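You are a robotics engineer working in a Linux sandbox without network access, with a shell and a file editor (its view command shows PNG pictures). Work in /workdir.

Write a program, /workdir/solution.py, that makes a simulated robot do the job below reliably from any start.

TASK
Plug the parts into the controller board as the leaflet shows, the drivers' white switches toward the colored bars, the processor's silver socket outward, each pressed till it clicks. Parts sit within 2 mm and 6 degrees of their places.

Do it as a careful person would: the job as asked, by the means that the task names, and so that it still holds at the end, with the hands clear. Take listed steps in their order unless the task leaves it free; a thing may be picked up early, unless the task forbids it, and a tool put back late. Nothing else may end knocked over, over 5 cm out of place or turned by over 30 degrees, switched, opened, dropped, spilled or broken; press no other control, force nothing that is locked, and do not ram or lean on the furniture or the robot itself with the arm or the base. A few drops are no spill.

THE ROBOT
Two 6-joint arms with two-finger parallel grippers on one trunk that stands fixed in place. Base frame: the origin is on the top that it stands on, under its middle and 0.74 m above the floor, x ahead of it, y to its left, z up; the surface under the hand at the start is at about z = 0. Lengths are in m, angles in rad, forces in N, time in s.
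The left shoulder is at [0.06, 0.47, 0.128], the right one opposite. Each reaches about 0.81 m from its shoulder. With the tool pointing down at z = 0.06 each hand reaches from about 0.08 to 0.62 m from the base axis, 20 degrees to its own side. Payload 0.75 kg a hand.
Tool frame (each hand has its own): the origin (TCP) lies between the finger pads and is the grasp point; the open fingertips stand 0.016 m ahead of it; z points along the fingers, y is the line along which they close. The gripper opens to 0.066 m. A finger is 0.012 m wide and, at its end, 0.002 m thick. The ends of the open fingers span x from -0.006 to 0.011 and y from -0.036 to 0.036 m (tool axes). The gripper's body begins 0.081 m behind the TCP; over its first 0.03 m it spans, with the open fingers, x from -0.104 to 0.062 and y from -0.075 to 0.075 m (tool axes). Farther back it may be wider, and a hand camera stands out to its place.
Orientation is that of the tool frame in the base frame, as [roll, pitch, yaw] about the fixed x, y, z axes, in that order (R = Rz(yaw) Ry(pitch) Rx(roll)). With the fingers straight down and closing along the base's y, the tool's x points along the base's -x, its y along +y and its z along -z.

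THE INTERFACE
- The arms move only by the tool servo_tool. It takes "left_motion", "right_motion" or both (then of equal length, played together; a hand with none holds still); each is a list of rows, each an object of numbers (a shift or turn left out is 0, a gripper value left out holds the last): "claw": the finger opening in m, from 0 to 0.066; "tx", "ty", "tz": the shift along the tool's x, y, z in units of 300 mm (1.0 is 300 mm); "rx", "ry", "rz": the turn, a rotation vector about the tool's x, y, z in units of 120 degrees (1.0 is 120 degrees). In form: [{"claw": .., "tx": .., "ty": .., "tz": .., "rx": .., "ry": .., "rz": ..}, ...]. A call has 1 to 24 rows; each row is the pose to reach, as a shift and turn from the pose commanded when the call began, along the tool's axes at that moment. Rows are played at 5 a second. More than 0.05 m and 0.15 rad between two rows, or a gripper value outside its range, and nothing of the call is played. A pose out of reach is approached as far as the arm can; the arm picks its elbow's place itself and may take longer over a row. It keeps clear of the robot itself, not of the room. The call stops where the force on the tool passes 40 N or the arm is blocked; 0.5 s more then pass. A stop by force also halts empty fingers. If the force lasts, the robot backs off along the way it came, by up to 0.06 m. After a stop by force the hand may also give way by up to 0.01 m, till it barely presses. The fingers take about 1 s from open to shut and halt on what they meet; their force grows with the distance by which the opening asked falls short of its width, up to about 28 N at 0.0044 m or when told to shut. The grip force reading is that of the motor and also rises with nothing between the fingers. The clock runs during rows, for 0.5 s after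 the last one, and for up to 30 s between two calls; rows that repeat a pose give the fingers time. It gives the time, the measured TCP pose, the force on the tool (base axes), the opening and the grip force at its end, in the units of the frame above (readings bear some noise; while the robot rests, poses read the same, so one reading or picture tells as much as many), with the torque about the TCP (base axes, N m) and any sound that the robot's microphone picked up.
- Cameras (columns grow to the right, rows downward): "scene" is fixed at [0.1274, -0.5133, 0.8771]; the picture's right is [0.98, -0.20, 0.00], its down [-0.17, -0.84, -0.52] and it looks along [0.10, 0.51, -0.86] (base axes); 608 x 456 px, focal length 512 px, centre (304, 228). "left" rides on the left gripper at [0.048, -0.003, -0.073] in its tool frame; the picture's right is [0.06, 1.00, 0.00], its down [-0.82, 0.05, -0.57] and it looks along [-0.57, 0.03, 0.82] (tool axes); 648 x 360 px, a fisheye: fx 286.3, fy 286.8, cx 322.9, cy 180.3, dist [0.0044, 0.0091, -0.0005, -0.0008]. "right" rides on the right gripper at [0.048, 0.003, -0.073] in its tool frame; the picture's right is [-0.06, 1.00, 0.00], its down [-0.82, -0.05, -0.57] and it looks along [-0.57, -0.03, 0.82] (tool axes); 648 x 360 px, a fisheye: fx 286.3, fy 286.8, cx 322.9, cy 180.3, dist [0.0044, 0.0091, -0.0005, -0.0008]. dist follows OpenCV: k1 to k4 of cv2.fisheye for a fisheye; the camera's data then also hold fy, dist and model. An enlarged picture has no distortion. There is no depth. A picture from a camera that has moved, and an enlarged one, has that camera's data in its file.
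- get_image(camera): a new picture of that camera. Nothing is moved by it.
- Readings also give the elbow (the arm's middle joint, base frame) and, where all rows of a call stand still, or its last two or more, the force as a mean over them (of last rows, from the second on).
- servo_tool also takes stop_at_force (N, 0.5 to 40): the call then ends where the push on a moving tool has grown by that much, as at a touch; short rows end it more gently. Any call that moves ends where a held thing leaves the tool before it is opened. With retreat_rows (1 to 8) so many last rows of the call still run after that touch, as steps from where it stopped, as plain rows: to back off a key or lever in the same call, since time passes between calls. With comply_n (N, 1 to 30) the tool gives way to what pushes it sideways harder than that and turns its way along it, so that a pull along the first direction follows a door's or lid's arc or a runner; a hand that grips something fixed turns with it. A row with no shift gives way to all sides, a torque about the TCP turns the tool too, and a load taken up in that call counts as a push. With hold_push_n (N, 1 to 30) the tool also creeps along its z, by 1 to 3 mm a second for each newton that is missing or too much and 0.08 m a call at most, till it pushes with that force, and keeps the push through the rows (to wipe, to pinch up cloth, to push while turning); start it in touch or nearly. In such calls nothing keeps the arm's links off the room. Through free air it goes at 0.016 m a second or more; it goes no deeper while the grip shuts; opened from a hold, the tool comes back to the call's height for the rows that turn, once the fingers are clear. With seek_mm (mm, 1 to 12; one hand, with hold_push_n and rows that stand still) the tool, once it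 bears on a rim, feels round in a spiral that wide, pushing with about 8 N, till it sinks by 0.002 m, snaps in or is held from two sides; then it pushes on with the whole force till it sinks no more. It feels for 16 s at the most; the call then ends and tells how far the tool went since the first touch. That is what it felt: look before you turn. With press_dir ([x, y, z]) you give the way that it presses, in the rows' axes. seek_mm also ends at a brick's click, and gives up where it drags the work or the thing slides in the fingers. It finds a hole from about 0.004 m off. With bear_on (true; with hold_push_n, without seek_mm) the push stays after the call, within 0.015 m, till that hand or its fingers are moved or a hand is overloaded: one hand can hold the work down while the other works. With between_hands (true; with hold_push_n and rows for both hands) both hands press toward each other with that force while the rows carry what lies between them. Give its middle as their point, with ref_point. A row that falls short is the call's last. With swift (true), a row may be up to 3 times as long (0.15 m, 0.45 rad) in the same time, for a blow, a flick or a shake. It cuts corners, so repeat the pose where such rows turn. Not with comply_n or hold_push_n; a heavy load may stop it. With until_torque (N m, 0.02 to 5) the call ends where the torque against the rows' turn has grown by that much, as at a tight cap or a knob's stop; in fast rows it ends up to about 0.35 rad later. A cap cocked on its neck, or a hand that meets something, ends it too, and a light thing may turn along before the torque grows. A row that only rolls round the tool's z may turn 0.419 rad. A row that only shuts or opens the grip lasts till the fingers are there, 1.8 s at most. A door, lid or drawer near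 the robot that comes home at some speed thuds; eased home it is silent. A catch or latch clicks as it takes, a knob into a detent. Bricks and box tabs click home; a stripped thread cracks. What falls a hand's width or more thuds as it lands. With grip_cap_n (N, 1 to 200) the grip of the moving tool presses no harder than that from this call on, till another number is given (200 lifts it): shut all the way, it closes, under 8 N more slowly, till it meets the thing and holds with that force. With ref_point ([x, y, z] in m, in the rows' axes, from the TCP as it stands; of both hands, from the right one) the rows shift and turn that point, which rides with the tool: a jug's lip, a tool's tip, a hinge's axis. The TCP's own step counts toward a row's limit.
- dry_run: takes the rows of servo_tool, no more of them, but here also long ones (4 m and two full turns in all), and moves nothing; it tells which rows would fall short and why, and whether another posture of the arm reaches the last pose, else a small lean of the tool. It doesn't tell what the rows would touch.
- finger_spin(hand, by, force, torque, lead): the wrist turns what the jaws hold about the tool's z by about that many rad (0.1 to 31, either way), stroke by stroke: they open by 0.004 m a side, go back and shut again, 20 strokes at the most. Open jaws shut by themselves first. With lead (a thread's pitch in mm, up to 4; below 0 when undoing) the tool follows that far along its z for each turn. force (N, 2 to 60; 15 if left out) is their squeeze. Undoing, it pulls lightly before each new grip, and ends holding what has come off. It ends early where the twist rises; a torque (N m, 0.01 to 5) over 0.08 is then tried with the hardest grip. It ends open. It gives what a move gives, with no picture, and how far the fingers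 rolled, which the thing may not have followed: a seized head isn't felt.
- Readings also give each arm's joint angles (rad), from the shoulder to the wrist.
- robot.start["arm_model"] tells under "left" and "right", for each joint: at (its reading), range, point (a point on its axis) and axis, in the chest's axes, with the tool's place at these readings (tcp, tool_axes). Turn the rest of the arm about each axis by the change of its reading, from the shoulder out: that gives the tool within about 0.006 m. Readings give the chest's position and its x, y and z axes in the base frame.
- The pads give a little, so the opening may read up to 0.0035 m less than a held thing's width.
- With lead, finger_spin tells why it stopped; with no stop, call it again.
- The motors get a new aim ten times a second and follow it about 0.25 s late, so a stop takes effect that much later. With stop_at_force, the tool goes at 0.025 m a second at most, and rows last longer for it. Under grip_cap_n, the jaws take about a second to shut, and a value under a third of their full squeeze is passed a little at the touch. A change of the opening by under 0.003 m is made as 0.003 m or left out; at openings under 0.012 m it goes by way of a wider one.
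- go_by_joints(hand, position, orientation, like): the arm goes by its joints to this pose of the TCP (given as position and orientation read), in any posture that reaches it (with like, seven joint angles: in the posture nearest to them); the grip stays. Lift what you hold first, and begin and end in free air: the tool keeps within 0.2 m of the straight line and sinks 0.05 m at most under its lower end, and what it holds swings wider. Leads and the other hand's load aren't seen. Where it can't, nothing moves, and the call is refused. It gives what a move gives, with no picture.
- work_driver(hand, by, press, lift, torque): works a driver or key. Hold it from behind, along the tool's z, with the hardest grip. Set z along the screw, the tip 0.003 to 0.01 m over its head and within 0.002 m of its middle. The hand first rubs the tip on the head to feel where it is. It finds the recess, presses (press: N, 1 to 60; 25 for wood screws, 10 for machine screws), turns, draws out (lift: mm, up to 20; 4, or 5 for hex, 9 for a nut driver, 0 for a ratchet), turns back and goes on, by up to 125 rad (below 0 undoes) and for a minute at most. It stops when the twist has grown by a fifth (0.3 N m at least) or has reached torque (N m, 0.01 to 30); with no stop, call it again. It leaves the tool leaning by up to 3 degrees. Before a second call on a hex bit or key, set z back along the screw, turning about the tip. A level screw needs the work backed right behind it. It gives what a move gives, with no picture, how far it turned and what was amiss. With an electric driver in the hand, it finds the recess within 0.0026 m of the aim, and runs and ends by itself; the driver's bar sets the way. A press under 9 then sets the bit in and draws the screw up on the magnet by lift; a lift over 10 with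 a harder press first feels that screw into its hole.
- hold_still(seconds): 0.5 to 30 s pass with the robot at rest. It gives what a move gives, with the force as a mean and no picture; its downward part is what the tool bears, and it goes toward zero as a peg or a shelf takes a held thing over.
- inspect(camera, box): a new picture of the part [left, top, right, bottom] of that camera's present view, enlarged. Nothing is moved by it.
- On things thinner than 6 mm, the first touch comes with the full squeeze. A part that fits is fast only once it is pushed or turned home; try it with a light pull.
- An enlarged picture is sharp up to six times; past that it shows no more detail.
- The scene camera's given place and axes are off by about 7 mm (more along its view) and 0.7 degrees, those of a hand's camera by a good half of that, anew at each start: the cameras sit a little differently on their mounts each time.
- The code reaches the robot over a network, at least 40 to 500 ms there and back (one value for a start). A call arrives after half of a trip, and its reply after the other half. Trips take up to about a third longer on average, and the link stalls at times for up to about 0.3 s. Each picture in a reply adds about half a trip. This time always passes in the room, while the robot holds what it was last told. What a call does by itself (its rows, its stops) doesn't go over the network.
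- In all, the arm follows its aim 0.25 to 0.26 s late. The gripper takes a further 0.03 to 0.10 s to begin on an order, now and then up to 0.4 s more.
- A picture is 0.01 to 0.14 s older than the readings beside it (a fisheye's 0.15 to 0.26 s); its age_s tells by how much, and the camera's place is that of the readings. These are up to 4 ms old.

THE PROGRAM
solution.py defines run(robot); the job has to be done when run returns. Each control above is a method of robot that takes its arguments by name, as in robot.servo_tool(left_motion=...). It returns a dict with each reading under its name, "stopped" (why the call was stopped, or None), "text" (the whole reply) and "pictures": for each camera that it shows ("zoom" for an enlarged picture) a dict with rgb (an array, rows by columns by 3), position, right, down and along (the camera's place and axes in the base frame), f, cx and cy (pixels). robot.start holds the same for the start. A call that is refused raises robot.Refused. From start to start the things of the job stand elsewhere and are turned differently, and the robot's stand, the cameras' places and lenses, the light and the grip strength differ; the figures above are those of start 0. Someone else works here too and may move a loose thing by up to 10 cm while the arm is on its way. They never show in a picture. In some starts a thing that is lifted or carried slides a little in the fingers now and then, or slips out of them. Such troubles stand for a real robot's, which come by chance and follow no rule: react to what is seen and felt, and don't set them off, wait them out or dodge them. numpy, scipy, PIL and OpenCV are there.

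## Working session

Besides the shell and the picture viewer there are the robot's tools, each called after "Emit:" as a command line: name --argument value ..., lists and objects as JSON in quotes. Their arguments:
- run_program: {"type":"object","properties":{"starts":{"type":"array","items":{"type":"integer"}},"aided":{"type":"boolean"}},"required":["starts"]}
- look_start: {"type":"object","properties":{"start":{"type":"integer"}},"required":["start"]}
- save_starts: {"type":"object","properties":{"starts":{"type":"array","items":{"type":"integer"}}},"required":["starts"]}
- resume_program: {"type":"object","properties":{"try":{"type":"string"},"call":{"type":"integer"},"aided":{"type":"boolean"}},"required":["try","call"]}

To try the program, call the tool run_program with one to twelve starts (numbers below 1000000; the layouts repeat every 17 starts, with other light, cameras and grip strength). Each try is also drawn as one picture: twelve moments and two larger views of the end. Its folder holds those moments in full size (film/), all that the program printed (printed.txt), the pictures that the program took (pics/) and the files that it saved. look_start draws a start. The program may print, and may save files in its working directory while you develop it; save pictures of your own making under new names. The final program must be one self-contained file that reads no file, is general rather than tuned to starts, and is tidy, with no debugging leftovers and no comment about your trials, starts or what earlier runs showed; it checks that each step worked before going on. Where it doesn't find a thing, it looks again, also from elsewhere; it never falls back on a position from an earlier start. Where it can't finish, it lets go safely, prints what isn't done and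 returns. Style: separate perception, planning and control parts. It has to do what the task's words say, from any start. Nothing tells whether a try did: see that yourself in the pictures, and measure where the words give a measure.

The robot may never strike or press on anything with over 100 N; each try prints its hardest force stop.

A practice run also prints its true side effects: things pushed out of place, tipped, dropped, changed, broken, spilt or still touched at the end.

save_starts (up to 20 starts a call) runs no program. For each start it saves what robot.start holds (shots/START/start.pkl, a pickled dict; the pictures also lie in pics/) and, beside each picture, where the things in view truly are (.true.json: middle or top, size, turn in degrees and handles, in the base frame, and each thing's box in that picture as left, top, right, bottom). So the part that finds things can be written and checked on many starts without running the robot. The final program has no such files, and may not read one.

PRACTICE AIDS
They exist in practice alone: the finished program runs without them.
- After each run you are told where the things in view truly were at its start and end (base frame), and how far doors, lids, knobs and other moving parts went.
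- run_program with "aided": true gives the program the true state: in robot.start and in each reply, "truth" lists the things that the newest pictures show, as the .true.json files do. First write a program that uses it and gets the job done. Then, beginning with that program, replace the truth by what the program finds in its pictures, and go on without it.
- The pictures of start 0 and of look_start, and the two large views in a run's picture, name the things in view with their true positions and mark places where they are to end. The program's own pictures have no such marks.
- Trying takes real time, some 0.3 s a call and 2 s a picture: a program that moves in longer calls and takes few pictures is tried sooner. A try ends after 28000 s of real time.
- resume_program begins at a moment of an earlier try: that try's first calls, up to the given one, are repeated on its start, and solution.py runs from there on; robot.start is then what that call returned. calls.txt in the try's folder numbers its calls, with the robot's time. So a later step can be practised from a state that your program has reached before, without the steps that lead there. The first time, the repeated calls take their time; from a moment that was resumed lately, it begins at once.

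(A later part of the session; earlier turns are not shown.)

```bash
cd /workdir && cat src/m_arm.py src/n_eyes.py src/o_hands.py src/p_plug.py
```

```text
# ======================================================================================
# Control: the arms
# ======================================================================================

class Mishap(Exception):
    """A step did not work out."""


class Dropped(Mishap):
    """The fingers have lost what they held."""


class Unseen(Mishap):
    """A picture does not show a thing where it should be."""


class Link:
    """The robot's controls, with the newest readings and a count of the clicks heard."""

    def __init__(self, robot):
        self.robot, self.readings, self.clicks = robot, robot.start, 0

    def call(self, name, **arguments):
        try:
            reply = getattr(self.robot, name)(**arguments)
        except self.robot.Refused as refusal:
            raise Mishap(f"{name} was refused: {refusal}") from refusal
        if "left_position" in reply:
            self.readings = reply
        self.clicks += any(sound in str(reply.get("heard")) for sound in ("snap", "click"))
        return reply

    def tool_reading(self, side):
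        rotation = Rotation.from_euler("xyz", self.readings[f"{side}_orientation"]).as_matrix()
        return pose(self.readings[f"{side}_position"], rotation)


class Arm:
    """Brings a tool to true poses. The joints are springs with friction, so the command has to lead them."""

    SPRING = np.array([50, 320, 280, 37, 37, 20])
    WEIGHT = np.array([0, 13, 8, 0, 0, 0])            # what each spring bears, as a weight at the tool
    FRICTION = np.array([4, 0, 0, 1, 1, 5]) * 1e-3    # as the lag that it causes
    GEAR_FRICTION = np.array([0, 0.58, 0.85, 0, 0, 0])  # as a share of the sag
    LEARNING = np.array([0.5, 0.5, 0.4, 0.4, 0.4, 0.5])
    STILL = np.array([0.3, 0.2, 1.5, 2, 2, 3]) * 1e-3
    FINE = [1, 3, 4]

    def __init__(self, link, calibration, side):
        self.link, self.calibration, self.side = link, calibration, side
        self.chain = calibration.chains[side]
        self.bias = np.zeros(6)
        self.held_width = None
        self.command = link.tool_reading(side)

    @property
    def width(self):
        return self.link.readings[f"{self.side}_width"]

    @property
    def force(self):
        return np.array(self.link.readings[f"{self.side}_force"])

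    @property
    def angles(self):
        return self.chain.angles(self.link.tool_reading(self.side))

    @property
    def tool(self):
        return self.calibration.tool(self.side, self.angles)

    def anchor(self):
        """Commands the present pose outright, since rows count from a command that cannot be read."""
        readings = self.link.readings
        self.command = self.link.tool_reading(self.side)
        self.link.call("go_by_joints", hand=self.side, position=list(readings[f"{self.side}_position"]),
                       orientation=list(readings[f"{self.side}_orientation"]), like=list(readings[f"{self.side}_joint angles"]))

    def _play(self, poses, claw=None):
        for first in range(0, len(poses), 24):
            rows = []
            for goal in poses[first:first + 24]:
                step = inverse(self.command) @ goal
                values = np.r_[step[:3, 3] / 0.3, turn_vector(step[:3, :3]) / (120 * DEG)]
                rows.append(dict(zip(("tx", "ty", "tz", "rx", "ry", "rz"), values.tolist())))
                if claw is not None:
                    rows[-1]["claw"] = float(claw)
            stopped = self.link.call("servo_tool", **{f"{self.side}_motion": rows})["stopped"]
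            self.command = self.link.tool_reading(self.side) if stopped else goal
            if self.held_width and self.width < max(self.held_width - 0.0045, 0.001):
                self.held_width = None
                raise Dropped("the part slipped out of the fingers")
            if stopped:
                raise Mishap(f"the {self.side} arm was stopped: {stopped}")

    def _run_through(self, aims, stride, rest, claw=None):
        """Plays straight lines in the joints from the command through these angles, then rests for some rows."""
        poses, start = [], self.chain.angles(self.command)
        for end in aims:
            line = [self.chain.forward(angles) for angles in np.linspace(start, end, 9)]
            length = max(max(distance, angle / 3) for distance, angle in map(gap, line, line[1:]))
            poses += [self.chain.forward(angles) for angles in np.linspace(start, end, int(8 * length / stride) + 2)[1:]]
            start = end
        self._play(poses + poses[-1:] * rest, claw)

    def _aim(self, angles, way):
        """The command under which the joints come to rest at these angles, each moving in its given way."""
        sag = self.WEIGHT * self.chain.jacobian(angles)[2] / self.SPRING
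        friction = self.FRICTION + self.GEAR_FRICTION * np.abs(sag)
        return np.clip(angles + sag + self.bias + way * friction, self.chain.LOW - 0.02, self.chain.HIGH + 0.02)

    def travel(self, waypoints, claw=None, stride=0.03):
        """A long move through joint angles, which ends within a few millimetres."""
        way = np.sign(waypoints[-1] - ([self.angles] + waypoints)[-2])
        self._run_through([self._aim(angles, 0) for angles in waypoints[:-1]] + [self._aim(waypoints[-1], way)], stride, 3, claw)

    def step(self, tool, in_touch=False):
        """A short move. What it misses by in free air is learnt for the next one."""
        goal = self.calibration.angles_for(self.side, tool)
        way = np.sign(goal - self.angles) * (np.abs(goal - self.angles) > self.STILL)
        self._run_through([np.where(way, self._aim(goal, way), self.chain.angles(self.command))], 0.006, 3)
        if not in_touch:
            self.bias = np.clip(self.bias + self.LEARNING * np.abs(way) * np.clip(goal - self.angles, -0.015, 0.015), -0.03, 0.03)

    def settle(self, tool):
        """Steps toward a pose until the tool is close to it. Tells whether it got there."""
        bias = self.bias
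        for tolerance in (0.9, 1.0, 1.3, 1.6, 2.0, 2.8):
            self.step(tool)
            if gap(self.tool, tool)[0] < tolerance * MM:
                return True
        self.bias = bias
        return False

    def push(self, tool, point, force):
        """Leans on the joints' springs so that, at this pose, a point on the tool exerts a force."""
        goal = self.calibration.angles_for(self.side, tool)
        slopes = carried(self.chain.jacobian(goal + self.calibration.offsets[self.side]), point - tool[:3, 3])
        lead = slopes[:3].T @ force / self.SPRING
        self._run_through([self._aim(goal, np.clip(lead / 0.006, -1, 1)) + lead], 0.002, 2)

    def fine_turns(self, point, shift):
        """Turns of the shoulder and the wrist that shift a point on the tool. The other joints stick too much for fine work."""
        slopes = carried(self.chain.jacobian(self.angles + self.calibration.offsets[self.side]), point - self.tool[:3, 3])[:3]
        turns = np.zeros(6)
        turns[self.FINE] = np.linalg.solve(slopes[:, self.FINE].T @ slopes[:, self.FINE] + 1e-4 * np.eye(3), slopes[:, self.FINE].T @ shift)
        return turns

    def dab(self, angles, point, lift, depth):
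        """Lifts a point on the tool above where these angles put it, and comes down to press lightly there."""
        up, way = self.fine_turns(point, Z), np.eye(6)[1]
        top, bottom = (self._aim(angles + height * up, np.sign(height) * way) for height in (lift, -depth))
        line = np.vstack([np.linspace(self.chain.angles(self.command), top, 3)[1:], np.linspace(top, bottom, 5), bottom])
        self._play([self.chain.forward(aim) for aim in line])

    def relax(self):
        self._run_through([self._aim(self.angles, 0)], 0.004, 2)

    def grasp(self, width):
        """Shuts the fingers. Tells whether they hold something of this width."""
        self._play([self.command] * 4, 0.0)
        self.held_width = width if -0.0036 < self.width - width < 0.002 else None
        return self.held_width is not None

    def open(self, opening):
        self.held_width = None
        self._play([self.command] * 3, opening)


# ======================================================================================
# Control: looking
# ======================================================================================

class Eyes:
    """Takes the hands' pictures and keeps the calibration and the scene up to date with them."""

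    GOOD_BOARD_FIT, SURE_BOARD_FIT = 0.57, 0.7

    def __init__(self, link):
        self.link, start = link, link.readings
        self.lenses = {side: Picture(start["pictures"][side]) for side in SIDES}
        chains = {side: Chain(start["arm_model"][side], np.array(start["chest position"])) for side in SIDES}
        mounts = {side: inverse(link.tool_reading(side)) @ self.lenses[side].stated_pose for side in SIDES}
        self.calibration = Calibration(chains, mounts)
        self.scene = Scene(self.calibration)
        self.gains = {side: np.ones(3) for side in SIDES}
        for side in SIDES:
            self._learn_mount(side)

    def _learn_mount(self, side):
        """Places a camera on its hand by where it shows the open fingers."""
        stated, model = inverse(self.calibration.mounts[side]), fingers(self.link.readings[f"{side}_width"])
        fits = [fit_pose(self.lenses[side], model, shifted(stated, np.array([across, down, 0]) * MM), 10,
                         stiffness(0.005, 0.4 * DEG), backdrop=TABLE_COLOUR) for across in (-4, 0, 4) for down in (-5, 0, 5)]
        self.calibration.learn(side, None, best_of(*fits), "fingers")

    def _angles(self, side):
        return self.calibration.chains[side].angles(self.link.tool_reading(side))

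    def view_of(self, side, picture):
        gain = table_gain(picture)
        self.gains[side] = self.gains[side] if gain is None else gain
        return View(self.calibration, side, self._angles(side), self.link.readings[f"{side}_width"], picture, self.gains[side])

    def _zoom(self, side, corners):
        lens = self.lenses[side]
        corners = np.clip(corners, 0, (lens.width, lens.height)).astype(int)
        reply = self.link.call("inspect", camera=side, box=corners.ravel().tolist())
        return self.view_of(side, Picture(reply["pictures"]["zoom"]))

    def wide(self, side):
        """The upper middle of the fisheye's view, which the fingers leave free."""
        lens = self.lenses[side]
        return self._zoom(side, np.array([[0.25, 0], [0.75, 0.5]]) * (lens.width, lens.height))

    def close(self, side, point, radius):
        seen, lens = apply(inverse(self.calibration.camera(side, self._angles(side))), point), self.lenses[side]
        half = min(radius / np.linalg.norm(seen) * lens.focal[0], 150)
        middle = np.clip(lens.project(seen), 40, (lens.width - 40, lens.height - 40))
        return self._zoom(side, np.array([middle - half, middle + half]))

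    def find_board(self, view, around):
        """Searches a picture for the board, widely about a point, and places it roughly. Tells whether it is there."""
        fit = search_board(view, around, 0.2, np.arange(0, 360, 6) * DEG)
        if not self._bears_out(fit, 800):
            return False
        if self.scene.board is None:
            self.calibration.board = levelled(view.camera @ fit.pose, np.eye(4))
        rough = Fit(fit.pose, fit.support, fit.count, stiffness(0.005, 2.5 * DEG))
        self.calibration.learn(view.side, view.angles, rough, "board")
        return True

    def see_board(self, view, solids=()):
        """The board's fit to a picture, or None."""
        board = self.scene.board
        solids = self.scene.placed_solids() + [part.solid for part in self.scene.loose] + list(solids)
        fit = fit_board(view, board, 0.003, solids)
        if fit.count > 150 and fit.support < self.SURE_BOARD_FIT:
            fit = best_of(fit, fit_board(view, board, 0.008, solids))
        if fit.count > 800 and fit.support < self.SURE_BOARD_FIT:
            yaws = heading(board[:, 0]) + np.arange(-9, 10, 3) * DEG
            fit = best_of(fit, search_board(view, board[:3, 3], 0.06, yaws, solids))
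        sure = fit.support > self.SURE_BOARD_FIT and fit.count > 800
        surprise = self.calibration.surprise(view.side, view.angles, fit)
        if not sure and (not self._bears_out(fit) or surprise > 40):
            return None
        if surprise > 100 and self.calibration.board_sightings(view.side) > 8:
            note(what="BOARDMOVED", d=step_between(board, view.camera @ fit.pose), s=surprise)  # DEV
            self.calibration.move_board(levelled(view.camera @ fit.pose, np.eye(4)))
        self.calibration.learn(view.side, view.angles, fit, "board")
        return fit

    def _bears_out(self, fit, least_count=150):
        return fit.support > self.GOOD_BOARD_FIT and fit.count > least_count

    def see_load(self, side, load):
        """Finds how a part lies in the fingers, where it may have slid or turned. Gives the board's pose in that picture."""
        shape, to_camera = load.kind.shape, inverse(self.calibration.mounts[side])
        placed = self.calibration.tool(side, self._angles(side)) @ load.pose
        view = self.close(side, apply(placed, shape.middle * (1, 1, 0.5)), shape.radius + 0.022)
        reach = view.reach_for(1.5 * MM, placed[:3, 3])

        def fit_from(x, z, tilt):
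            guess = pose(FINGERTIP + np.array([x, 0, z]) * 3 * MM, about_y(tilt * 12 * DEG)) @ shifted(load.pose, -FINGERTIP)
            depth_sigma = 1.5 if x or z or tilt else 0.4
            return fit_pose(view.picture, shape, to_camera @ guess, reach, stiffness(np.array([3, 3, depth_sigma]) * MM, 0.1), view.occluders())

        fit = first_good(itertools.starmap(fit_from, outward(3, 2, 2)), max(0.65, load.support - 0.05))
        note(what="held", sup=fit.support, d=step_between(load.pose, inverse(to_camera) @ fit.pose))  # DEV
        if fit.support < 0.5:
            raise Unseen(f"the {load.kind.name} does not show as expected in the fingers")
        board = self.see_board(view, [(shape, view.camera @ fit.pose)])
        note(what="board", sup=board.support if board else 0, b=step_between(self.scene.board, view.camera @ board.pose) if board else np.zeros(6))  # DEV
        load.pose, load.support = self.calibration.mounts[side] @ fit.pose, fit.support
        return view.camera @ board.pose if board else self.scene.board

    def see_in_socket(self, side, slot):
        """The pose on the board of the part that was left in a slot, or None if it does not show there."""
        shape, left = slot.kind.shape, self.scene.placed[slot]
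        view = self.close(side, apply(self.scene.board @ left, shape.middle), shape.radius + 0.025)
        board = self.see_board(view)
        board = view.camera @ board.pose if board else self.scene.board
        occluders = view.occluders([(PLAIN_BOARD, board)] + self.scene.placed_solids(without=slot))
        halfway = shifted(nearest_seat(slot, left), slot.kind.stroke / 2 * Z)
        guesses = [left] + [shifted(halfway, np.array(steps) * 3 * MM) for steps in outward(2, 2, 1)]
        reach = view.reach_for(2 * MM, apply(board, left[:3, 3]))
        fit = first_good((fit_pose(view.picture, shape, inverse(view.camera) @ board @ guess, reach, stiffness(0.003, 0.1), occluders)
                          for guess in guesses), 0.62 if slot in self.scene.clicked else 0.75)
        seen = inverse(board) @ view.camera @ fit.pose
        note(what="socket", sup=fit.support, click=slot in self.scene.clicked, d=step_between(nearest_seat(slot, left), seen))  # DEV
        return seen if fit.support > 0.55 else None

    def survey(self, side, sought=()):
        view = self.wide(side)
        self.see_board(view)
        self.scene.take_in(view, sought)
        return view


# ======================================================================================
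# Control: getting about
# ======================================================================================

def hand_pose(side, x, y, z, yaw=0, lean_back=0):
    """A pose of the left hand, or its mirror image for the right one."""
    return pose((x, SIDES[side] * y, z), about_z(SIDES[side] * yaw * DEG) @ about_y(lean_back * DEG) @ POINTING_DOWN)


class Hands:
    """Moves one arm at a time over the table, with the other one parked."""

    PARKED = (0.35, 0.42, 0.22)

    def __init__(self, link, planner):
        self.planner, self.calibration = planner, planner.calibration
        self.arms = {side: Arm(link, self.calibration, side) for side in SIDES}
        self.working = None

    def take(self, side):
        if self.working != side:
            self.park()
        self.working = side
        return self.arms[side]

    def park(self):
        if self.working:
            self.go_over(self.arms[self.working], hand_pose(self.working, *self.PARKED))
        self.working = None

    def go_straight(self, arm, tool, stride=0.03, claw=None):
        arm.travel([self.calibration.angles_for(arm.side, tool)], claw, stride)

    def rise(self, arm, height):
        self.go_straight(arm, self.planner.raised(arm.side, shifted(arm.tool, height * Z), 0), stride=0.012)

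    def go_over(self, arm, tool, load=None, claw=None):
        """Lifts the hand clear, brings it round over a pose and comes down to that."""
        points, height = finger_points(0.04), CARRY_HEIGHT
        if load:
            points = np.vstack([points, apply(load.pose, load.kind.shape.corners)])
            height += max(apply(end, FINGERTIP)[2] - apply(end, points)[:, 2].min() for end in (arm.tool, tool))
        lifts = [self.planner.raised(arm.side, arm.tool, height)]
        if apply(arm.tool, FINGERTIP)[2] < height - 0.02:
            lifts.insert(0, self.planner.raised(arm.side, shifted(arm.tool, 0.02 * Z), 0))
        way = [self.calibration.angles_for(arm.side, lift) for lift in lifts]
        way += self.planner.route(arm.side, way[-1], self.planner.raised(arm.side, tool, height), points)
        arm.travel(way + [self.calibration.angles_for(arm.side, self.planner.raised(arm.side, tool, 0))], claw)


# ======================================================================================
# Control: getting a part into its socket
# ======================================================================================

PUSHES = (8, 14, 20, 26, 32, 38)      # as asked of the joints' springs; their friction takes a third of it


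def sideways(miss):
    return np.linalg.norm(miss[:2])


class Insertion:
    """Lands a held part's pins on the mouth of its socket, and pushes until it clicks."""

    OFFSETS = np.array([(0, 0), (0, 0), (0.6, 0.6), (-0.6, -0.6), (0.6, -0.6), (-0.6, 0.6)]) * MM

    def __init__(self, arm, eyes, load, seat):
        self.arm, self.eyes, self.load = arm, eyes, load
        self.mouth = shifted(seat, load.kind.stroke * Z)
        self.board, self.clicks = eyes.scene.board, arm.link.clicks

    @property
    def clicked(self):
        return self.arm.link.clicks > self.clicks

    @property
    def placed(self):
        """The part's pose on the board, if it lies in the fingers as it was last seen."""
        return inverse(self.board) @ self.arm.tool @ self.load.pose

    @property
    def miss(self):
        return step_between(self.mouth, self.placed)

    @property
    def has_entered(self):
        miss = self.miss
        return miss[2] < -1.2 * MM and sideways(miss) < 2 * MM and np.linalg.norm(miss[3:]) < 14 * DEG

    def tool_at(self, height, offset=(0, 0)):
        return self.board @ shifted(self.mouth, np.r_[offset, height]) @ inverse(self.load.pose)

    def look(self):
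        self.board = self.eyes.see_load(self.arm.side, self.load)
        note(what="look", d=self.miss)  # DEV

    def attempt(self, offset):
        """Tells whether the part has gone into its socket, home or not. If it has not, it is lifted off again."""
        for height in (8 * MM, 5 * MM, 4 * MM):
            self.arm.step(self.tool_at(height, offset))
            note(what="hover", d=self.miss)  # DEV
        self.look()
        if self._land(offset):
            self._push()
        self.arm.relax()
        if not self.clicked:
            self.look()
        if self.clicked or self.has_entered:
            return True
        self.arm.travel([self.arm.calibration.angles_for(self.arm.side, self.tool_at(10 * MM, self.miss[:2]))], stride=0.005)
        self.look()
        return False

    def _trust_touch(self, height):
        """The pins touched the mouth at this supposed height. A picture is least sure along its line of sight, so the error lies there."""
        arm = self.arm
        sight = unit(self.load.pose[:3, 3] - arm.calibration.mounts[arm.side][:3, 3])
        self.load.pose = shifted(self.load.pose, sight * height / max(0.6, -arm.tool[2, :3] @ sight))
        note(what="touch", h=height * 1e3)  # DEV

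    def _land(self, offset):
        """Dabs the pins on the socket, correcting the aim each time, until they come down at the right spot."""
        arm, axes = self.arm, self.board[:3, :3]
        spot = apply(self.board @ self.mouth, np.zeros(3)) + axes @ np.r_[offset, 0]
        landing = arm.angles + arm.fine_turns(spot, spot - (arm.tool @ self.load.pose)[:3, 3])
        for count in range(7):
            arm.dab(landing, spot, lift=5 * MM, depth=4 * MM)
            miss = self.miss[:3] - np.r_[offset, 0]
            note(what="dab", d=self.miss, f=arm.force)  # DEV
            if miss[2] > 1.8 * MM and count < 2:
                self._trust_touch(miss[2])
                landing = landing + arm.fine_turns(spot, miss[2] * Z)
                miss = self.miss[:3] - np.r_[offset, 0]
            elif sideways(miss) < (0.55 + 0.05 * count) * MM or miss[2] < -3 * MM and sideways(miss) < 1.2 * MM and self.load.kind is BLOCK:
                return True
            landing = landing - max(0.4, 1 / (count + 1.4)) * arm.fine_turns(spot, axes @ (miss * (1, 1, 0)))
        return False

    def _push(self):
        """Pushes harder and harder. It ends at the click, or where the part sticks, strays or slides in the fingers."""
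        start = miss = self.miss
        stroke = self.load.kind.stroke
        for force in PUSHES:
            tool = self.tool_at(miss[2] - 0.5 * MM, miss[:2])
            self.arm.push(tool, apply(tool, FINGERTIP), -force * Z)
            progress, miss = miss[2] - self.miss[2], self.miss
            note(what="push", n=force, d=miss, f=self.arm.force, click=self.clicked)  # DEV
            sticks = force > PUSHES[0] and progress < 0.4 * MM and miss[2] > 1.5 * MM - stroke
            strays = sideways(miss - start) > 1.8 * MM
            slides = miss[2] < -(stroke + 2.5 * MM if self.load.grip.central else stroke / 2)
            if sticks and not self.clicked and start[2] - miss[2] < 1.3 * MM and self.load.kind is not BLOCK:
                self._trust_touch(miss[2] + 0.5 * MM)
            if self.clicked or sticks or strays or slides or self.arm.force[2] > 30:
                return


def press_with_fingertips(arm, tool):
    """Presses down on what lies under the fingertips at this pose. Tells whether it clicked."""
    clicks, spot = arm.link.clicks, apply(tool, FINGERTIP)
    for height in (10 * MM, 5 * MM, 3 * MM):
        arm.step(shifted(tool, height * Z))
    arm.step(shifted(tool, -MM * Z), in_touch=True)
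    for force in PUSHES + (44,):
        arm.push(shifted(tool, (arm.tool[2, 3] - tool[2, 3]) * Z), spot, -force * Z)
        miss = step_between(tool, arm.tool)
        note(what="press", n=force, d=miss, f=arm.force, click=arm.link.clicks > clicks)  # DEV
        if arm.link.clicks > clicks or arm.force[2] > 30 or sideways(miss) > 4 * MM or miss[2] < -10 * MM:
            break
    arm.relax()
    return arm.link.clicks > clicks
```

```bash
cd /workdir && cat src/c_models.py src/e_match.py; cat exp/drop.py exp/main.py exp/rec.py
```

```text
def pin_rows(count, half_gap, along_x):
    """Two header strips with their pins, under a small circuit board."""
    boxes = []
    for side in (-half_gap, half_gap):
        parts = [("black", 0, (6, 8.5), 2.54 * count, 2.5)] + [("brass", at, (0, 6), 0.8, 0.8) for at in row(count, 2.54)]
        for colour, at, z, length, width in parts:
            boxes.append(box(colour, at, side, z, length, width) if along_x else box(colour, side, at, z, width, length))
    return boxes


def block_boxes():
    boxes = [box("green", 0, 0, (7.8, 21.7), 21, 13.9, 0.8), box("green", 0, 0, (0, 7.8), 18.9, 9.8, 0.6)]
    for x in row(4, 5.08):
        boxes += [box("steel", x, 0, (21.7,), 3.7, 3.7, disc=True), box("black", x, 0, (21.7,), 0.66, 3)]
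        boxes += [box("black", x, y, (11.3, 16.4), 3.4, 0) for y in (-6.95, 6.95)]
    return boxes


def driver_boxes(colour, top):
    return ([box("black", 0, 0, (8.5, 10.1), 24, 32), box(colour, 0, 4.5, (10.1, 12.7), 18.1, 21),
             box("white", 0, -12.05, (10.1, 14.1), 12.1, 6.05, 0.4)]
            + [box(colour, x, 4.5, (12.7, top), 1.5, 21) for x in row(6, 3.32)]
            + [box("black", x, -12.05, (14.1,), 1.65, 1.65) for x in row(3, 3.5)] + pin_rows(10, 10.16, False))


def processor_boxes():
    return [box("red", 0, 0, (8.5, 10.1), 62, 19.7), box("steel", -20.55, 0, (10.1, 23.5), 21, 15.9, 0.4),
            box("black", 4, 0, (10.1, 11.3), 12, 12), box("black", 18.5, 0, (10.1, 10.9), 5.7, 5.7),
            box("white", 26, 0, (10.1, 12.2), 4.1, 4.1)] + pin_rows(22, 7.62, True)


def relay_boxes():
    return ([box("black", 0, 0, (10.1, 35.9), 25.9, 25.8, 1.0), box("white", 0, 0, (35.9,), 18.3, 8.2)]
            + [box("steel", x, y, (0, 10.1), 0.8, 6.4) for x in (-8, 8) for y in (-6, 6)])


def fuse_boxes(colour):
    return ([box(colour, 0, 0, (6.6, 16.9), 18, 4.6, 0.6), box(colour, 0, 0, (16.9, 19.1), 19.1, 5.2, 0.6)]
            + [box("steel", x, 0, (0, 6.6), 5.3, 0.7) for x in (-4.7, 4.7)]
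            + [box("white", x, 0, (19.1,), 1.8, 1.8, disc=True) for x in (-6.5, 6.5)])


PLATE_TOP, PCB_TOP = 3, 12.6
COLUMNS = row(6, 42)


def board_boxes(contacts=True):
    """The board's frame: x from J1 to J6, y toward the motor sockets, z up from the table."""
    level = (PCB_TOP,)
    boxes = [box("plate", 0, 0, (0, PLATE_TOP), 294, 184), box("pcb", 0, 0, (PCB_TOP - 1.6, PCB_TOP), 269.8, 159.8)]
    boxes += [box("white", x, y, (PCB_TOP + 1.2,), 5.6, 5.6, disc=True) for x in (-129, 0, 129) for y in (-74, 74)]

    def socket(x, y, size, height, holes, hole_size):
        boxes.append(box("black", x, y, (PCB_TOP, PCB_TOP + height), *size))
        if contacts:
            boxes.extend(box("brass", x + a, y + b, (PCB_TOP + height,), *hole_size) for a, b in holes)

    for number, x in enumerate(COLUMNS):
        boxes += [box("sky" if number < 3 else "sand", x, -13, level, 24.15, 4.15),
                  box("white", x, 8, (PCB_TOP + 5.3,), 6.5, 6.5, disc=True)]
        for side in (-1, 1):
            wall = (PCB_TOP, PCB_TOP + 9)
            boxes += [box("green", x, 58 + side * 6.47, wall, 24.2, 2.3), box("green", x + side * 10.95, 58, wall, 2.3, 15.24)]
            socket(x + side * 10.16, 8, (5.6, 28.2), 8.5, [(0, b) for b in row(10, 2.54)], (1.8, 1.8))
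    for side in (-1, 1):
        socket(-80, -48 + side * 7.62, (58.7, 5.6), 8.5, [(a, 0) for a in row(22, 2.54)], (1.8, 1.8))
        socket(100 + side * 8, -48, (5.6, 23), 11, [(0, -6), (0, 6)], (2, 7.5))
    for x, colour in ((0, "red"), (44, "yellow")):
        socket(x, -48, (19.2, 5.6), 9, [(-4.7, 0), (4.7, 0)], (6.4, 2))
        boxes.append(box(colour, x, -57, level, 20.15, 5.15))
    return boxes


BOARD = Shape(board_boxes(), spacing=1.5)
PLAIN_BOARD = Shape(board_boxes(contacts=False), spacing=3)

FINGERTIP = np.array([3.5, 0, 16]) * MM


def finger_section(opening, side, back):
    """The corners of a finger's cross-section, this far behind its tip, in the tool's frame."""
    low_x, high_x = -1.5 * MM - 0.373 * back, 8.56 * MM + 0.188 * back
    inner, outer = opening / 2 - 0.12 * MM + 0.103 * back, opening / 2 + 1.33 * MM + 0.456 * back
    return np.array([(x, side * y, FINGERTIP[2] - back)
                     for x, y in ((low_x, inner), (high_x, inner), (high_x, outer), (low_x, outer))])


def fingers(opening, length=0.04):
    """Both fingers. They toe in, so it is their tips that hold a thing."""
    return Wedges([[finger_section(opening, side, back) for back in (0, length)] for side in (-1, 1)], sampled=0.85)


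def resting_poses(shape, symmetric):
    """The ways in which a thing can lie on a table, the steadiest first."""
    rests = []
    for *normal, offset in np.unique(ConvexHull(shape.corners).equations.round(5), axis=0):
        rotation = Rotation.align_vectors([-Z], [normal])[0].as_matrix()
        rest = pose(-offset * Z, rotation)
        corners, middle = apply(rest, shape.corners), apply(rest, shape.mass_centre)
        sole = cv2.convexHull(np.float32(corners[corners[:, 2] < 0.02 * MM, :2] / MM))
        steadiness = cv2.pointPolygonTest(sole, tuple(middle[:2] / MM), True) * MM / middle[2]
        twins = [np.array(normal), np.array(normal) * ((-1, -1, 1) if symmetric else 1)]
        if steadiness > 0.12 and all(-other[2, :3] @ twin < 0.99 for _, other in rests for twin in twins):
            rests.append((steadiness, rest))
    return [rest for _, rest in sorted(rests, key=lambda entry: -entry[0])]


def settled(shape, placed, floor):
    """The pose in which a thing comes to rest from this one, sinking and tipping onto the heights that `floor` gives."""
    for _ in range(4):
        centre, points = apply(placed, shape.mass_centre), apply(placed, np.vstack([shape.corners, shape.points[::3]]))
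        rises = np.c_[np.ones(len(points)), np.cross(points - centre, Z)[:, :2]]
        lift, *tip = linprog([1, 0, 0], -rises, points[:, 2] - floor(points), bounds=[(-1, 1), (-0.2, 0.2), (-0.2, 0.2)]).x
        placed = pose(centre + lift * Z, turn([*tip, 0])) @ shifted(placed, -centre)
        if np.linalg.norm(tip) < 0.02:
            break
    return placed


class Kind:
    """A sort of part. Its frame has z up from the tips of its pins, and x and y as on the board."""

    def __init__(self, name, boxes, colour, symmetric, mouth, stroke):
        self.name, self.shape, self.colour = name, Shape(boxes, 0.5 if "fuse" in name else 0.8), colour
        self.symmetric = symmetric        # whether it also fits its socket turned by half a turn
        self.mouth = mouth * MM           # the socket's height over the circuit board
        self.stroke = stroke * MM         # how far the part goes into the socket
        self.rests = resting_poses(self.shape, symmetric)
        self.usual_rest = self.rests[0] if "fuse" in name else np.eye(4)

    def alike(self, placed):
        """The poses in which the part looks as it does in this one."""
        return [placed @ pose(rotation=about_z(yaw)) for yaw in (0, np.pi)[:1 + self.symmetric]]

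    def laid_flat(self, placed):
        """The nearest pose in which the part lies on the bare table."""
        rests = [twin for rest in self.rests for twin in self.alike(rest)]
        return levelled(placed, min(rests, key=lambda rest: gap_in_tilt(placed, rest)))


BLOCK = Kind("terminal block", block_boxes(), "green", True, 9, 7)
BLUE_DRIVER = Kind("blue driver", driver_boxes("blue", 27.1), "blue", False, 8.5, 6)
GOLD_DRIVER = Kind("gold driver", driver_boxes("gold", 22.1), "gold", False, 8.5, 6)
PROCESSOR = Kind("processor", processor_boxes(), "red", False, 8.5, 6)
RED_FUSE = Kind("red fuse", fuse_boxes("red"), "red", True, 9, 6)
YELLOW_FUSE = Kind("yellow fuse", fuse_boxes("yellow"), "yellow", True, 9, 6)
RELAY = Kind("relay", relay_boxes(), "black", True, 11, 9.5)
KINDS = [BLOCK, BLUE_DRIVER, GOLD_DRIVER, PROCESSOR, RED_FUSE, YELLOW_FUSE, RELAY]


@dataclass(frozen=True, eq=False)
class Slot:
    name: str
    kind: Kind
    x: float
    y: float

    def seat(self, height=0.0):
        """The part's pose on the board, this far above being home."""
        return pose((self.x * MM, self.y * MM, PCB_TOP * MM + self.kind.mouth - self.kind.stroke + height))


LEAFLET_STEPS = [
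    [Slot(f"MOTOR {n + 1}", BLOCK, x, 58) for n, x in enumerate(COLUMNS)],
    [Slot(f"J{n + 1}", BLUE_DRIVER, COLUMNS[n], 8) for n in range(3)],
    [Slot(f"J{n + 1}", GOLD_DRIVER, COLUMNS[n], 8) for n in range(3, 6)],
    [Slot("the processor's socket", PROCESSOR, -80, -48)],
    [Slot("10 A", RED_FUSE, 0, -48), Slot("20 A", YELLOW_FUSE, 44, -48)],
    [Slot("the relay's socket", RELAY, 100, -48)],
]


# ======================================================================================
# Perception: finding a model by its colours
# ======================================================================================

SHADES = {"table": (0.33, 1.35), "black": (0.1, 3.2), "white": (0.55, 1.3), "steel": (0.4, 1.6), "plate": (0.45, 1.4),
          "pcb": (0.35, 1.5), "brass": (0.4, 1.3)}
GLOSSY_SHADES, MOST_GLOSS = (0.25, 1.4), 140


def table_gain(picture):
    """Channel gains that give the table its model colour, or None where too little of it shows."""
    rgb = picture.smooth[::4, ::4].reshape(-1, 3) + 1
    red, green, blue = rgb.T
    table = (blue > 70) & (blue > 1.13 * red) & (blue > 1.02 * green) & (green > 1.04 * red) & (red > 0.3 * blue)
    if table.mean() < 0.04:
        return None
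    tint = np.median(rgb[table] / green[table, None], axis=0)
    return np.array(COLOURS["table"]) / (tint * np.percentile(green[table], 70))


def colour_cost(rgb, name):
    """How badly each pixel suits a material in any shade and gloss that it can take: 0 to 1."""
    colour = np.array(COLOURS[name], np.float32)
    noise = 9 + 0.13 * rgb.max(axis=-1)
    if name not in SHADES:
        tint = colour - colour.mean()
        gloss = rgb.mean(axis=-1) - np.clip(rgb @ tint / (tint @ tint), *GLOSSY_SHADES) * colour.mean()
        rgb = rgb - np.clip(gloss, 0, MOST_GLOSS)[..., None]
    shade = np.clip(rgb @ colour / (colour @ colour), *SHADES.get(name, GLOSSY_SHADES))
    miss = np.sum((rgb - shade[..., None] * colour) ** 2, axis=-1) / noise ** 2
    return (miss / (1 + miss)).astype(np.float32)


class PlanView:
    """A picture laid out on a level plane, as seen from above."""

    def __init__(self, picture, camera, gain, middle, half_size, cell, occluders=()):
        self.eye, self.cell = camera[:3, 3], cell
        steps = np.arange(-int(half_size / cell), int(half_size / cell) + 1) * cell
        self.grid = np.asarray(middle, float) + steps[None, :, None] * X + steps[:, None, None] * Y
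        seen = apply(inverse(camera), self.grid)
        pixels = picture.project(seen)
        self.valid = picture.shows(pixels, 1) & (seen[..., 2] > 0.01)
        self.valid[self.valid] = ~hidden_by(occluders, seen[self.valid])
        self.rgb = picture.sample(pixels) * np.asarray(gain, np.float32)
        self.table_cost = colour_cost(self.rgb, "table")
        self._merits = {}

    def discount(self, solids):
        """Lets the colours of these known things, where they show, count as well explained as the table's."""
        rays = self.grid.reshape(-1, 3) - self.eye
        nearest, names = np.full(len(rays), np.inf), np.full(len(rays), "table", object)
        for shape, placed in solids:
            reach, which, _ = shape.cast(apply(inverse(placed), self.eye), rays @ placed[:3, :3], prints=True)
            names[reach < nearest] = shape.names[which[reach < nearest]]
            nearest = np.minimum(nearest, reach)
        for name in set(names):
            region = cv2.dilate(np.uint8(names == name).reshape(self.valid.shape), np.ones((3, 3), np.uint8)) > 0
            self.table_cost[region] = np.minimum(self.table_cost[region], colour_cost(self.rgb[region], name))

    def merit(self, name):
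        """Per cell, how much better this material explains it than the table does."""
        if name not in self._merits:
            self._merits[name] = (self.table_cost - colour_cost(self.rgb, name)) * self.valid
        return self._merits[name]

    def _cell_of(self, points):
        level = self.grid[0, 0, 2]
        flat = self.eye + (points - self.eye) * (level - self.eye[2]) / np.minimum(points[:, 2:] - self.eye[2], -0.005)
        return (flat - self.grid[0, 0])[:, :2] / self.cell

    def match(self, shape, placed, slide):
        """Slides the model by up to `slide` from a pose. Gives the area that it explains at best, and the pose."""
        cells, reach = self._cell_of(apply(placed, shape.corners)), int(slide / self.cell)
        size = len(self.grid)
        low = np.clip(np.floor(cells.min(axis=0)).astype(int), reach, size - reach - 2)
        high = np.clip(np.ceil(cells.max(axis=0)).astype(int) + 1, low + 1, size - reach)
        window = self.grid[low[1]:high[1], low[0]:high[0]]
        rays = (window.reshape(-1, 3) - self.eye) @ placed[:3, :3]
        which = shape.cast(apply(inverse(placed), self.eye), rays, prints=True)[1].reshape(window.shape[:2])
        names = shape.names[which]
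        score = np.zeros((2 * reach + 1,) * 2, np.float32)
        for name in set(names.ravel()) - {""}:
            region = self.merit(name)[low[1] - reach:high[1] + reach, low[0] - reach:high[0] + reach]
            score += cv2.matchTemplate(region, (names == name).astype(np.float32), cv2.TM_CCORR)
        down, across = np.unravel_index(score.argmax(), score.shape)
        return score.max() * self.cell ** 2, shifted(placed, np.array([across - reach, down - reach, 0]) * self.cell)
# dev lab: the fingers are opened now and then in mid-carry, to test the recovery
_travel=Arm.travel
DROP=dict(rng=None,p=0.14)
def _dropping(self,waypoints,claw=None,stride=0.03):
    rng=DROP['rng']
    if self.held_width and len(waypoints)>=3 and rng.random()<DROP['p']:
        way=[self.angles]+waypoints[:-1]
        lengths=np.cumsum([0]+[gap(self.chain.forward(a),self.chain.forward(b))[0] for a,b in zip(way,way[1:])])
        at=rng.uniform(0.01,0.06) if rng.random()<0.4 else rng.uniform(0.05,1)*lengths[-1]
        k=min(np.searchsorted(lengths,at),len(way)-1);share=np.clip((at-lengths[k-1])/max(lengths[k]-lengths[k-1],1e-6),0,1)
        _travel(self,way[1:k]+[way[k-1]+share*(way[k]-way[k-1])],claw,stride)
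        note(what='DROP',at=apply(self.tool,FINGERTIP)*1e3)
        self._play([self.command]*3,self.held_width+0.008);self._play([self.command]*5,0.0)
        return
    _travel(self,waypoints,claw,stride)
Arm.travel=_dropping
def run(robot):
    DROP['rng']=np.random.default_rng(int(abs(np.sum(robot.start['left_joint angles']))*1e6)+int(robot.start['pictures']['left']['rgb'].sum()))
    try: Job(robot).do()
    finally: save_log()
def run(robot):
    try: Job(robot).do()
    finally: save_log()

# ---- development recorder (not part of the final program) ----
import pickle, time
np.set_printoptions(precision=4,suppress=True,linewidth=200)
LOG=[];TAG=[None]
def _rec(name,kw,r):
    e={k:v for k,v in r.items() if k!='pictures'}
    e['pics']={k:{a:(b if a!='rgb' else cv2.imencode('.png',b)[1]) for a,b in p.items()} for k,p in r.get('pictures',{}).items()}
    e.update(call=name,kw=kw,n=len(LOG),tag=TAG[0]);LOG.append(e)
_call=Link.call
def _logged(self,name,**kw):
    if not LOG: _rec('start',{},self.robot.start)
    r=_call(self,name,**kw);_rec(name,kw,r);return r
Link.call=_logged
def note(**kw): LOG[-1].setdefault('notes',[]).append(kw)
def save_log(): pickle.dump(LOG,open('log.pkl','wb'))
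import copy
STATE={}
_init=Eyes.__init__
def _eyes_init(self,link): _init(self,link);STATE['eyes']=self
Eyes.__init__=_eyes_init
_zoom=Eyes._zoom
def _zoom_logged(self,side,corners):
    v=_zoom(self,side,corners);c,s=self.calibration,self.scene
    LOG[-1]['state']=dict(side=side,angles=v.angles,opening=self.link.readings[side+'_width'],gain=v.gain,offsets=dict(c.offsets),mounts=dict(c.mounts),board=c.board,covariance=c.covariance,
        loose=[(p.kind.name,p.pose) for p in s.loose],placed={k.name:p for k,p in s.placed.items()},lost=[(p.kind.name,p.pose) for p in s.lost])
    return v
Eyes._zoom=_zoom_logged
_see_load=Eyes.see_load
def _see_load_logged(self,side,load):
    before=(load.kind.name,load.pose,load.grip.tool,load.grip.width,load.support)
    try: return _see_load(self,side,load)
    finally: LOG[-1]['load']=before
Eyes.see_load=_see_load_logged
```

```bash
cd /workdir/exp && cat lib.py notes.py w6.py w11.py v9.py; ls; ls ../ ; ls ../runs 2>/dev/null | tail -5
```

```text
import glob as _g
def note(**k): pass
TAG=[None]
exec(''.join(open(f).read() for f in sorted(_g.glob('/workdir/src/*.py'))))
from lg import *
np.set_printoptions(precision=4,suppress=True,linewidth=200)
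def overlay(picture,shape,placed,occluders=(),up=1,im=None,backdrop=None):
    e=Edges(picture,shape,placed,3,occluders,backdrop)
    if im is None: im=cv2.resize(picture.rgb,None,fx=up,fy=up,interpolation=cv2.INTER_CUBIC)
    s=np.max(e.strength*np.exp(-0.5*(e.offsets/1.2)**2),axis=1) if len(e.pixels) else []
    for u,k in zip(e.pixels,s): cv2.circle(im,tuple(int(v) for v in np.round(((u+0.5)*up-0.5)*16)),14,(255,255,0) if k>0.3 else (255,0,255),-1,cv2.LINE_AA,4)
    return im
def rpose(e,h): return pose(e[h+'_position'],Rotation.from_euler('xyz',e[h+'_orientation']).as_matrix())
def with_readings(L):
    last=None
    for e in L:
        if 'left_position' in e: last=e
        e['R']=last
    return L
def fm(v,k=1): return '['+' '.join(f'{x:.{k}f}' for x in v)+']'
def st(s): return fm(s[:3]*1e3)+fm(np.degrees(s[3:]))
KIND={k.name:k for k in KINDS};SLOT={s.name:s for st_ in LEAFLET_STEPS for s in st_}
def restore(L,n):
    """the view and the scene at a logged picture"""
    s=L[n]['state'];chains={side:Chain(L[0]['arm_model'][side],np.array(L[0]['chest position'])) for side in SIDES}
    c=Calibration(chains,s['mounts']);c.offsets=dict(s['offsets']);c.mounts=dict(s['mounts']);c.board=s['board'];c.covariance=s['covariance']
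    sc=Scene(c);sc.loose=[Part(KIND[k],p) for k,p in s['loose']];sc.lost=[Part(KIND[k],p) for k,p in s['lost']];sc.placed={SLOT[k]:p for k,p in s['placed'].items()}
    return View(c,s['side'],s['angles'],s['opening'],Picture(pic(L[n])),s['gain']),sc
def restore_ground(L,sc,upto):
    """rebuilds the ground of a restored scene from the logged survey pictures"""
    for e in L[:upto]:
        if 'state' in e and e['kw']['box']==[162,0,486,180]:
            v,s=restore(L,e['n']);sc.ground.add(v,(s if s.loose else sc).solids(board=BOARD_OUTLINE))
import sys,pickle,glob,numpy as np
def load(a):
    n,_,s=a.partition(':');return pickle.load(open(sorted(glob.glob(f'/workdir/runs/{int(n):03d}_start{s or "*"}/log.pkl'))[0],'rb'))
def fm(v,k=1): return '['+' '.join(f'{x:.{k}f}' for x in v)+']'
def show(k,v):
    if isinstance(v,np.ndarray):
        if k in('d','b'): return fm(v[:3]*1e3)+fm(np.degrees(v[3:]))
        return fm(v,0)
    return f'{v:.3g}' if isinstance(v,float) else str(v)
if __name__=='__main__':
    L=load(sys.argv[1]);kinds=sys.argv[2].split(',') if len(sys.argv)>2 and sys.argv[2] else None
    lo,hi=map(int,sys.argv[3].split('-')) if len(sys.argv)>3 else (0,99999)
    for e in L:
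        if not lo<=e['n']<=hi: continue
        if e.get('stopped') or (e.get('heard') and not kinds): print(e['n'],'  <<',e.get('heard'),e.get('stopped'))
        for n in e.get('notes',[]):
            if not kinds or n['what'] in kinds: print(e['n'],n['what'],e['tag'] if n['what']=='MOVE' else '',' '.join((f'{k}=' if k!='d' else '')+show(k,v) for k,v in n.items() if k!='what'))
from lib import *
from notes import load
import time
for run,n in (('21:215',421),('21:218',431),('21:219',389),('21:219',399),('21:211',432)):
    L=load(run);v,sc=restore(L,n);first=restore(L,[e['n'] for e in L if 'state' in e and e['n']>42][0])[1];restore_ground(L,first,60);sc.ground=first.ground
    t0=time.time();sc.take_in(v);t1=time.time()
    slots=[s for s in LEAFLET_STEPS[4] if s not in sc.placed];P=Planner(sc)
    for p in sc.loose:
        if 'fuse' in p.kind.name:
            H=HeightMap(sc,p);h=P.holds(p.kind,p.pose,H)
            print(run,n,p.kind.name,fm(p.middle*1e3),'%.2f'%p.support,len(h),[(s,round(g.width*1e3,1),round(c,1),round(np.degrees(tilt_of(p.pose@g.tool,-1))),round((H.opening_for(p.pose@g.tool,g.width)-g.width)*1e3)) for (s,g),c in sorted(h.items(),key=lambda x:x[1])[:5]])
    m=P.next_move(slots);print('   move',m and (m.part.kind.name,m.side,m.grip.width,m.slot and m.slot.name,round(m.cost,1)),'%.1f %.1f'%(t1-t0,time.time()-t1),len(P.hiding_places()))
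from lib import *
from notes import load
import sys,time
run,name,lo,hi=sys.argv[1],sys.argv[2],*map(int,sys.argv[3].split('-'));kind=KIND[name];pt=np.array(eval(sys.argv[4]))
L=load(run);ims=[]
for e in L[lo:hi]:
    if 'state' not in e: continue
    v,sc=restore(L,e['n']);p=apply(inverse(v.camera),pt);u=v.picture.project(p)
    if not(v.picture.shows(u,30) and p[2]>0) or hidden_by(v.occluders(),p[None])[0]: continue
    known=[q for q in sc.loose if np.linalg.norm(q.middle-pt)<0.02];sc.loose=[q for q in sc.loose if q not in known]
    k=len(sc.loose);t0=time.time();F=Finder(sc,v,[kind]);F.find_on_table();F.find_on_board(kind)
    new=[q for q in sc.loose[k:] if np.linalg.norm(q.middle-pt)<0.03]
    print(e['n'],'d %.2f'%np.linalg.norm(p),'known',[(fm(q.middle*1e3,0),round(np.degrees(tilt_of(q.pose)))) for q in known],'found',[(fm(q.middle*1e3,0),'%.2f'%q.support,round(np.degrees(tilt_of(q.pose)))) for q in new],'%.0fs'%(time.time()-t0))
    im=v.picture.rgb.copy()
    for q in (known+new)[:1]: overlay(v.picture,kind.shape,inverse(v.camera)@q.pose,v.occluders(sc.solids(without=q)),im=im)
    s=int(v.pixels_for(0.09,pt));im=cv2.resize(cv2.getRectSubPix(im,(s,s),tuple(map(float,u))),(300,300),interpolation=cv2.INTER_CUBIC);cv2.putText(im,str(e['n']),(5,20),0,0.6,(255,255,0),2);ims.append(im)
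    if len(ims)==int(sys.argv[5]): break
show(ims,4,1)
from lib import *
from notes import load
import sys
L=load(sys.argv[1]);ns=[int(a) for a in sys.argv[2].split(',')]
ims=[]
for n in ns:
    while not L[n]['pics']: n+=1
    im=cv2.resize(pic(L[n])['rgb'],(432,432),interpolation=cv2.INTER_AREA).copy();cv2.putText(im,str(n),(5,20),0,0.7,(255,255,0),2);ims.append(im)
show(ims,min(3,len(ims)))
base.py
cb.py
cp.py
d1.py
d2.py
d3.py
d4.py
d5.py
d6.py
d7.py
d8.py
drop.py
e1.py
e10.py
e11.py
e2.py
e3.py
e4.py
e5.py
e6.py
e7.py
e8.py
e9.py
ed.py
fg.py
fg2.py
fg3.py
fr.py
gc.py
hf.py
hf2.py
hf3.py
ik1.py
ins.py
jt.py
ke.py
kin.py
lab.py
lg.py
lib.py
main.py
notes.py
pl.py
pm.py
pp.py
r1.py
rec.py
replay.py
sv.py
sv2.py
t7.py
tc.py
tk.py
tq.py
tr.py
v1.py
v2.py
v3.py
v4.py
v5.py
v6.py
v7.py
v8.py
v9.py
w1.py
w10.py
w11.py
w2.py
w3.py
w4.py
w5.py
w6.py
w7.py
w8.py
w9.py
__pycache__
exp
mk.sh
mont.py
old
pics
runs
shots
solution.py
src
start0
tmp
022_start232
022_start233
022_start234
022_start235
022_start236
```

```bash
cd /workdir/exp && python notes.py 22:234 MOVE,MISHAP,DROP 0-5000 | cut -c1-170 | tail -70
```

```text
448 MISHAP  text=the terminal block was not gripped
451 MOVE table kind=terminal block side=left at=[302 109 27] w=13.9 tilt=60
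458 MISHAP  text=the terminal block was not gripped
461 MOVE table kind=terminal block side=left at=[302 109 27] w=13.9 tilt=60
468 MISHAP  text=the terminal block was not gripped
471 MOVE table kind=terminal block side=left at=[302 109 27] w=13.9 tilt=60
478 MISHAP  text=the terminal block was not gripped
481 MOVE table kind=terminal block side=left at=[302 109 27] w=13.9 tilt=60
488 MISHAP  text=the terminal block was not gripped
491 MOVE table kind=terminal block side=left at=[302 109 27] w=13.9 tilt=60
500 MISHAP  text=the terminal block was not gripped
503 MOVE table kind=terminal block side=left at=[302 109 27] w=13.9 tilt=60
511 MISHAP  text=the terminal block was not gripped
514 MOVE table kind=terminal block side=left at=[302 109 27] w=13.9 tilt=60
523 MISHAP  text=the terminal block was not gripped
526 MOVE table kind=terminal block side=left at=[302 109 27] w=13.9 tilt=60
533 MISHAP  text=the terminal block was not gripped
536 MOVE table kind=terminal block side=left at=[302 109 27] w=13.9 tilt=60
543 MISHAP  text=the terminal block was not gripped
546 MOVE table kind=terminal block side=left at=[302 109 27] w=13.9 tilt=60
553 MISHAP  text=the terminal block was not gripped
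556 MOVE table kind=terminal block side=left at=[302 109 27] w=13.9 tilt=60
563 MISHAP  text=the terminal block was not gripped
566 MOVE table kind=terminal block side=left at=[302 109 27] w=13.9 tilt=60
576 MISHAP  text=the terminal block was not gripped
579 MOVE table kind=terminal block side=left at=[302 109 27] w=13.9 tilt=60
586 MISHAP  text=the terminal block was not gripped
589 MOVE table kind=terminal block side=left at=[302 109 27] w=13.9 tilt=60
599 MISHAP  text=the terminal block was not gripped
602 MOVE table kind=blue driver side=left at=[236 151 14] w=18.1 tilt=0
627 MOVE J1 kind=blue driver side=left at=[359 281 14] w=18.1 tilt=0
649 MOVE J2 kind=blue driver side=left at=[259 326 14] w=18.1 tilt=0
672 MOVE J3 kind=gold driver side=left at=[461 308 11] w=18.1 tilt=0
697 MOVE J4 kind=gold driver side=left at=[57 151 11] w=18.1 tilt=0
723 MOVE J5 kind=gold driver side=right at=[102 41 11] w=18.1 tilt=10
752 MOVE J6 kind=processor side=left at=[157 100 12] w=15.9 tilt=0
794 MOVE the processor's socket kind=yellow fuse side=left at=[475 96 8] w=19.1 tilt=10.1
804 MOVE table kind=red fuse side=left at=[297 109 2] w=18 tilt=50
873   << None stopped in row 24 (right hand): the arm was blocked (upper arm on something outside); the commanded pose is now the measured one
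873 MISHAP  text=the right arm was stopped: stopped in row 24 (right hand): the arm was blocked (upper arm on something outside); the commanded pose is now the measured o
927 MOVE 10 A kind=red fuse side=left at=[294 106 10] w=18 tilt=11.7
930 MOVE table kind=red fuse side=left at=[294 106 10] w=18 tilt=11.7
998   << None stopped in row 24 (right hand): the arm was blocked (upper arm on something outside); the commanded pose is now the measured one
998 MISHAP  text=the right arm was stopped: stopped in row 24 (right hand): the arm was blocked (upper arm on something outside); the commanded pose is now the measured o
1020 MOVE table kind=red fuse side=right at=[298 108 11] w=18 tilt=11.7
1088   << None stopped in row 24 (right hand): the arm was blocked (upper arm on something outside); the commanded pose is now the measured one
1088 MISHAP  text=the right arm was stopped: stopped in row 24 (right hand): the arm was blocked (upper arm on something outside); the commanded pose is now the measured 
1110 MOVE table kind=red fuse side=left at=[297 108 11] w=18 tilt=21.7
1115 MOVE table kind=red fuse side=left at=[297 110 2] w=18 tilt=50
1201   << None stopped in row 24 (right hand): the arm was blocked (upper arm on something outside); the commanded pose is now the measured one
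1201 MISHAP  text=the right arm was stopped: stopped in row 24 (right hand): the arm was blocked (upper arm on something outside); the commanded pose is now the measured 
1265   << None stopped in row 24 (right hand): the arm was blocked (upper arm on something outside); the commanded pose is now the measured one
1265 MISHAP  text=the right arm was stopped: stopped in row 24 (right hand): the arm was blocked (upper arm on something outside); the commanded pose is now the measured 
1330   << None stopped in row 24 (right hand): the arm was blocked (upper arm on something outside); the commanded pose is now the measured one
1330 MISHAP  text=the right arm was stopped: stopped in row 24 (right hand): the arm was blocked (upper arm on something outside); the commanded pose is now the measured 
1395   << None stopped in row 24 (right hand): the arm was blocked (upper arm on something outside); the commanded pose is now the measured one
1395 MISHAP  text=the right arm was stopped: stopped in row 24 (right hand): the arm was blocked (upper arm on something outside); the commanded pose is now the measured 
1460   << None stopped in row 24 (right hand): the arm was blocked (upper arm on something outside); the commanded pose is now the measured one
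1460 MISHAP  text=the right arm was stopped: stopped in row 24 (right hand): the arm was blocked (upper arm on something outside); the commanded pose is now the measured 
1525   << None stopped in row 24 (right hand): the arm was blocked (upper arm on something outside); the commanded pose is now the measured one
1525 MISHAP  text=the right arm was stopped: stopped in row 24 (right hand): the arm was blocked (upper arm on something outside); the commanded pose is now the measured 
1590   << None stopped in row 24 (right hand): the arm was blocked (upper arm on something outside); the commanded pose is now the measured one
1590 MISHAP  text=the right arm was stopped: stopped in row 24 (right hand): the arm was blocked (upper arm on something outside); the commanded pose is now the measured 
1654   << None stopped in row 24 (right hand): the arm was blocked (upper arm on something outside); the commanded pose is now the measured one
1654 MISHAP  text=the right arm was stopped: stopped in row 24 (right hand): the arm was blocked (upper arm on something outside); the commanded pose is now the measured 
1716   << None stopped in row 24 (right hand): the arm was blocked (upper arm on something outside); the commanded pose is now the measured one
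1716 MISHAP  text=the right arm was stopped: stopped in row 24 (right hand): the arm was blocked (upper arm on something outside); the commanded pose is now the measured 
1776   << None stopped in row 4 (right hand): the arm was blocked (upper arm on something outside); the commanded pose is now the measured one
1776 MISHAP  text=the right arm was stopped: stopped in row 4 (right hand): the arm was blocked (upper arm on something outside); the commanded pose is now the measured o
1779 MOVE 10 A kind=relay side=right at=[263 -219 18] w=25.9 tilt=0
```

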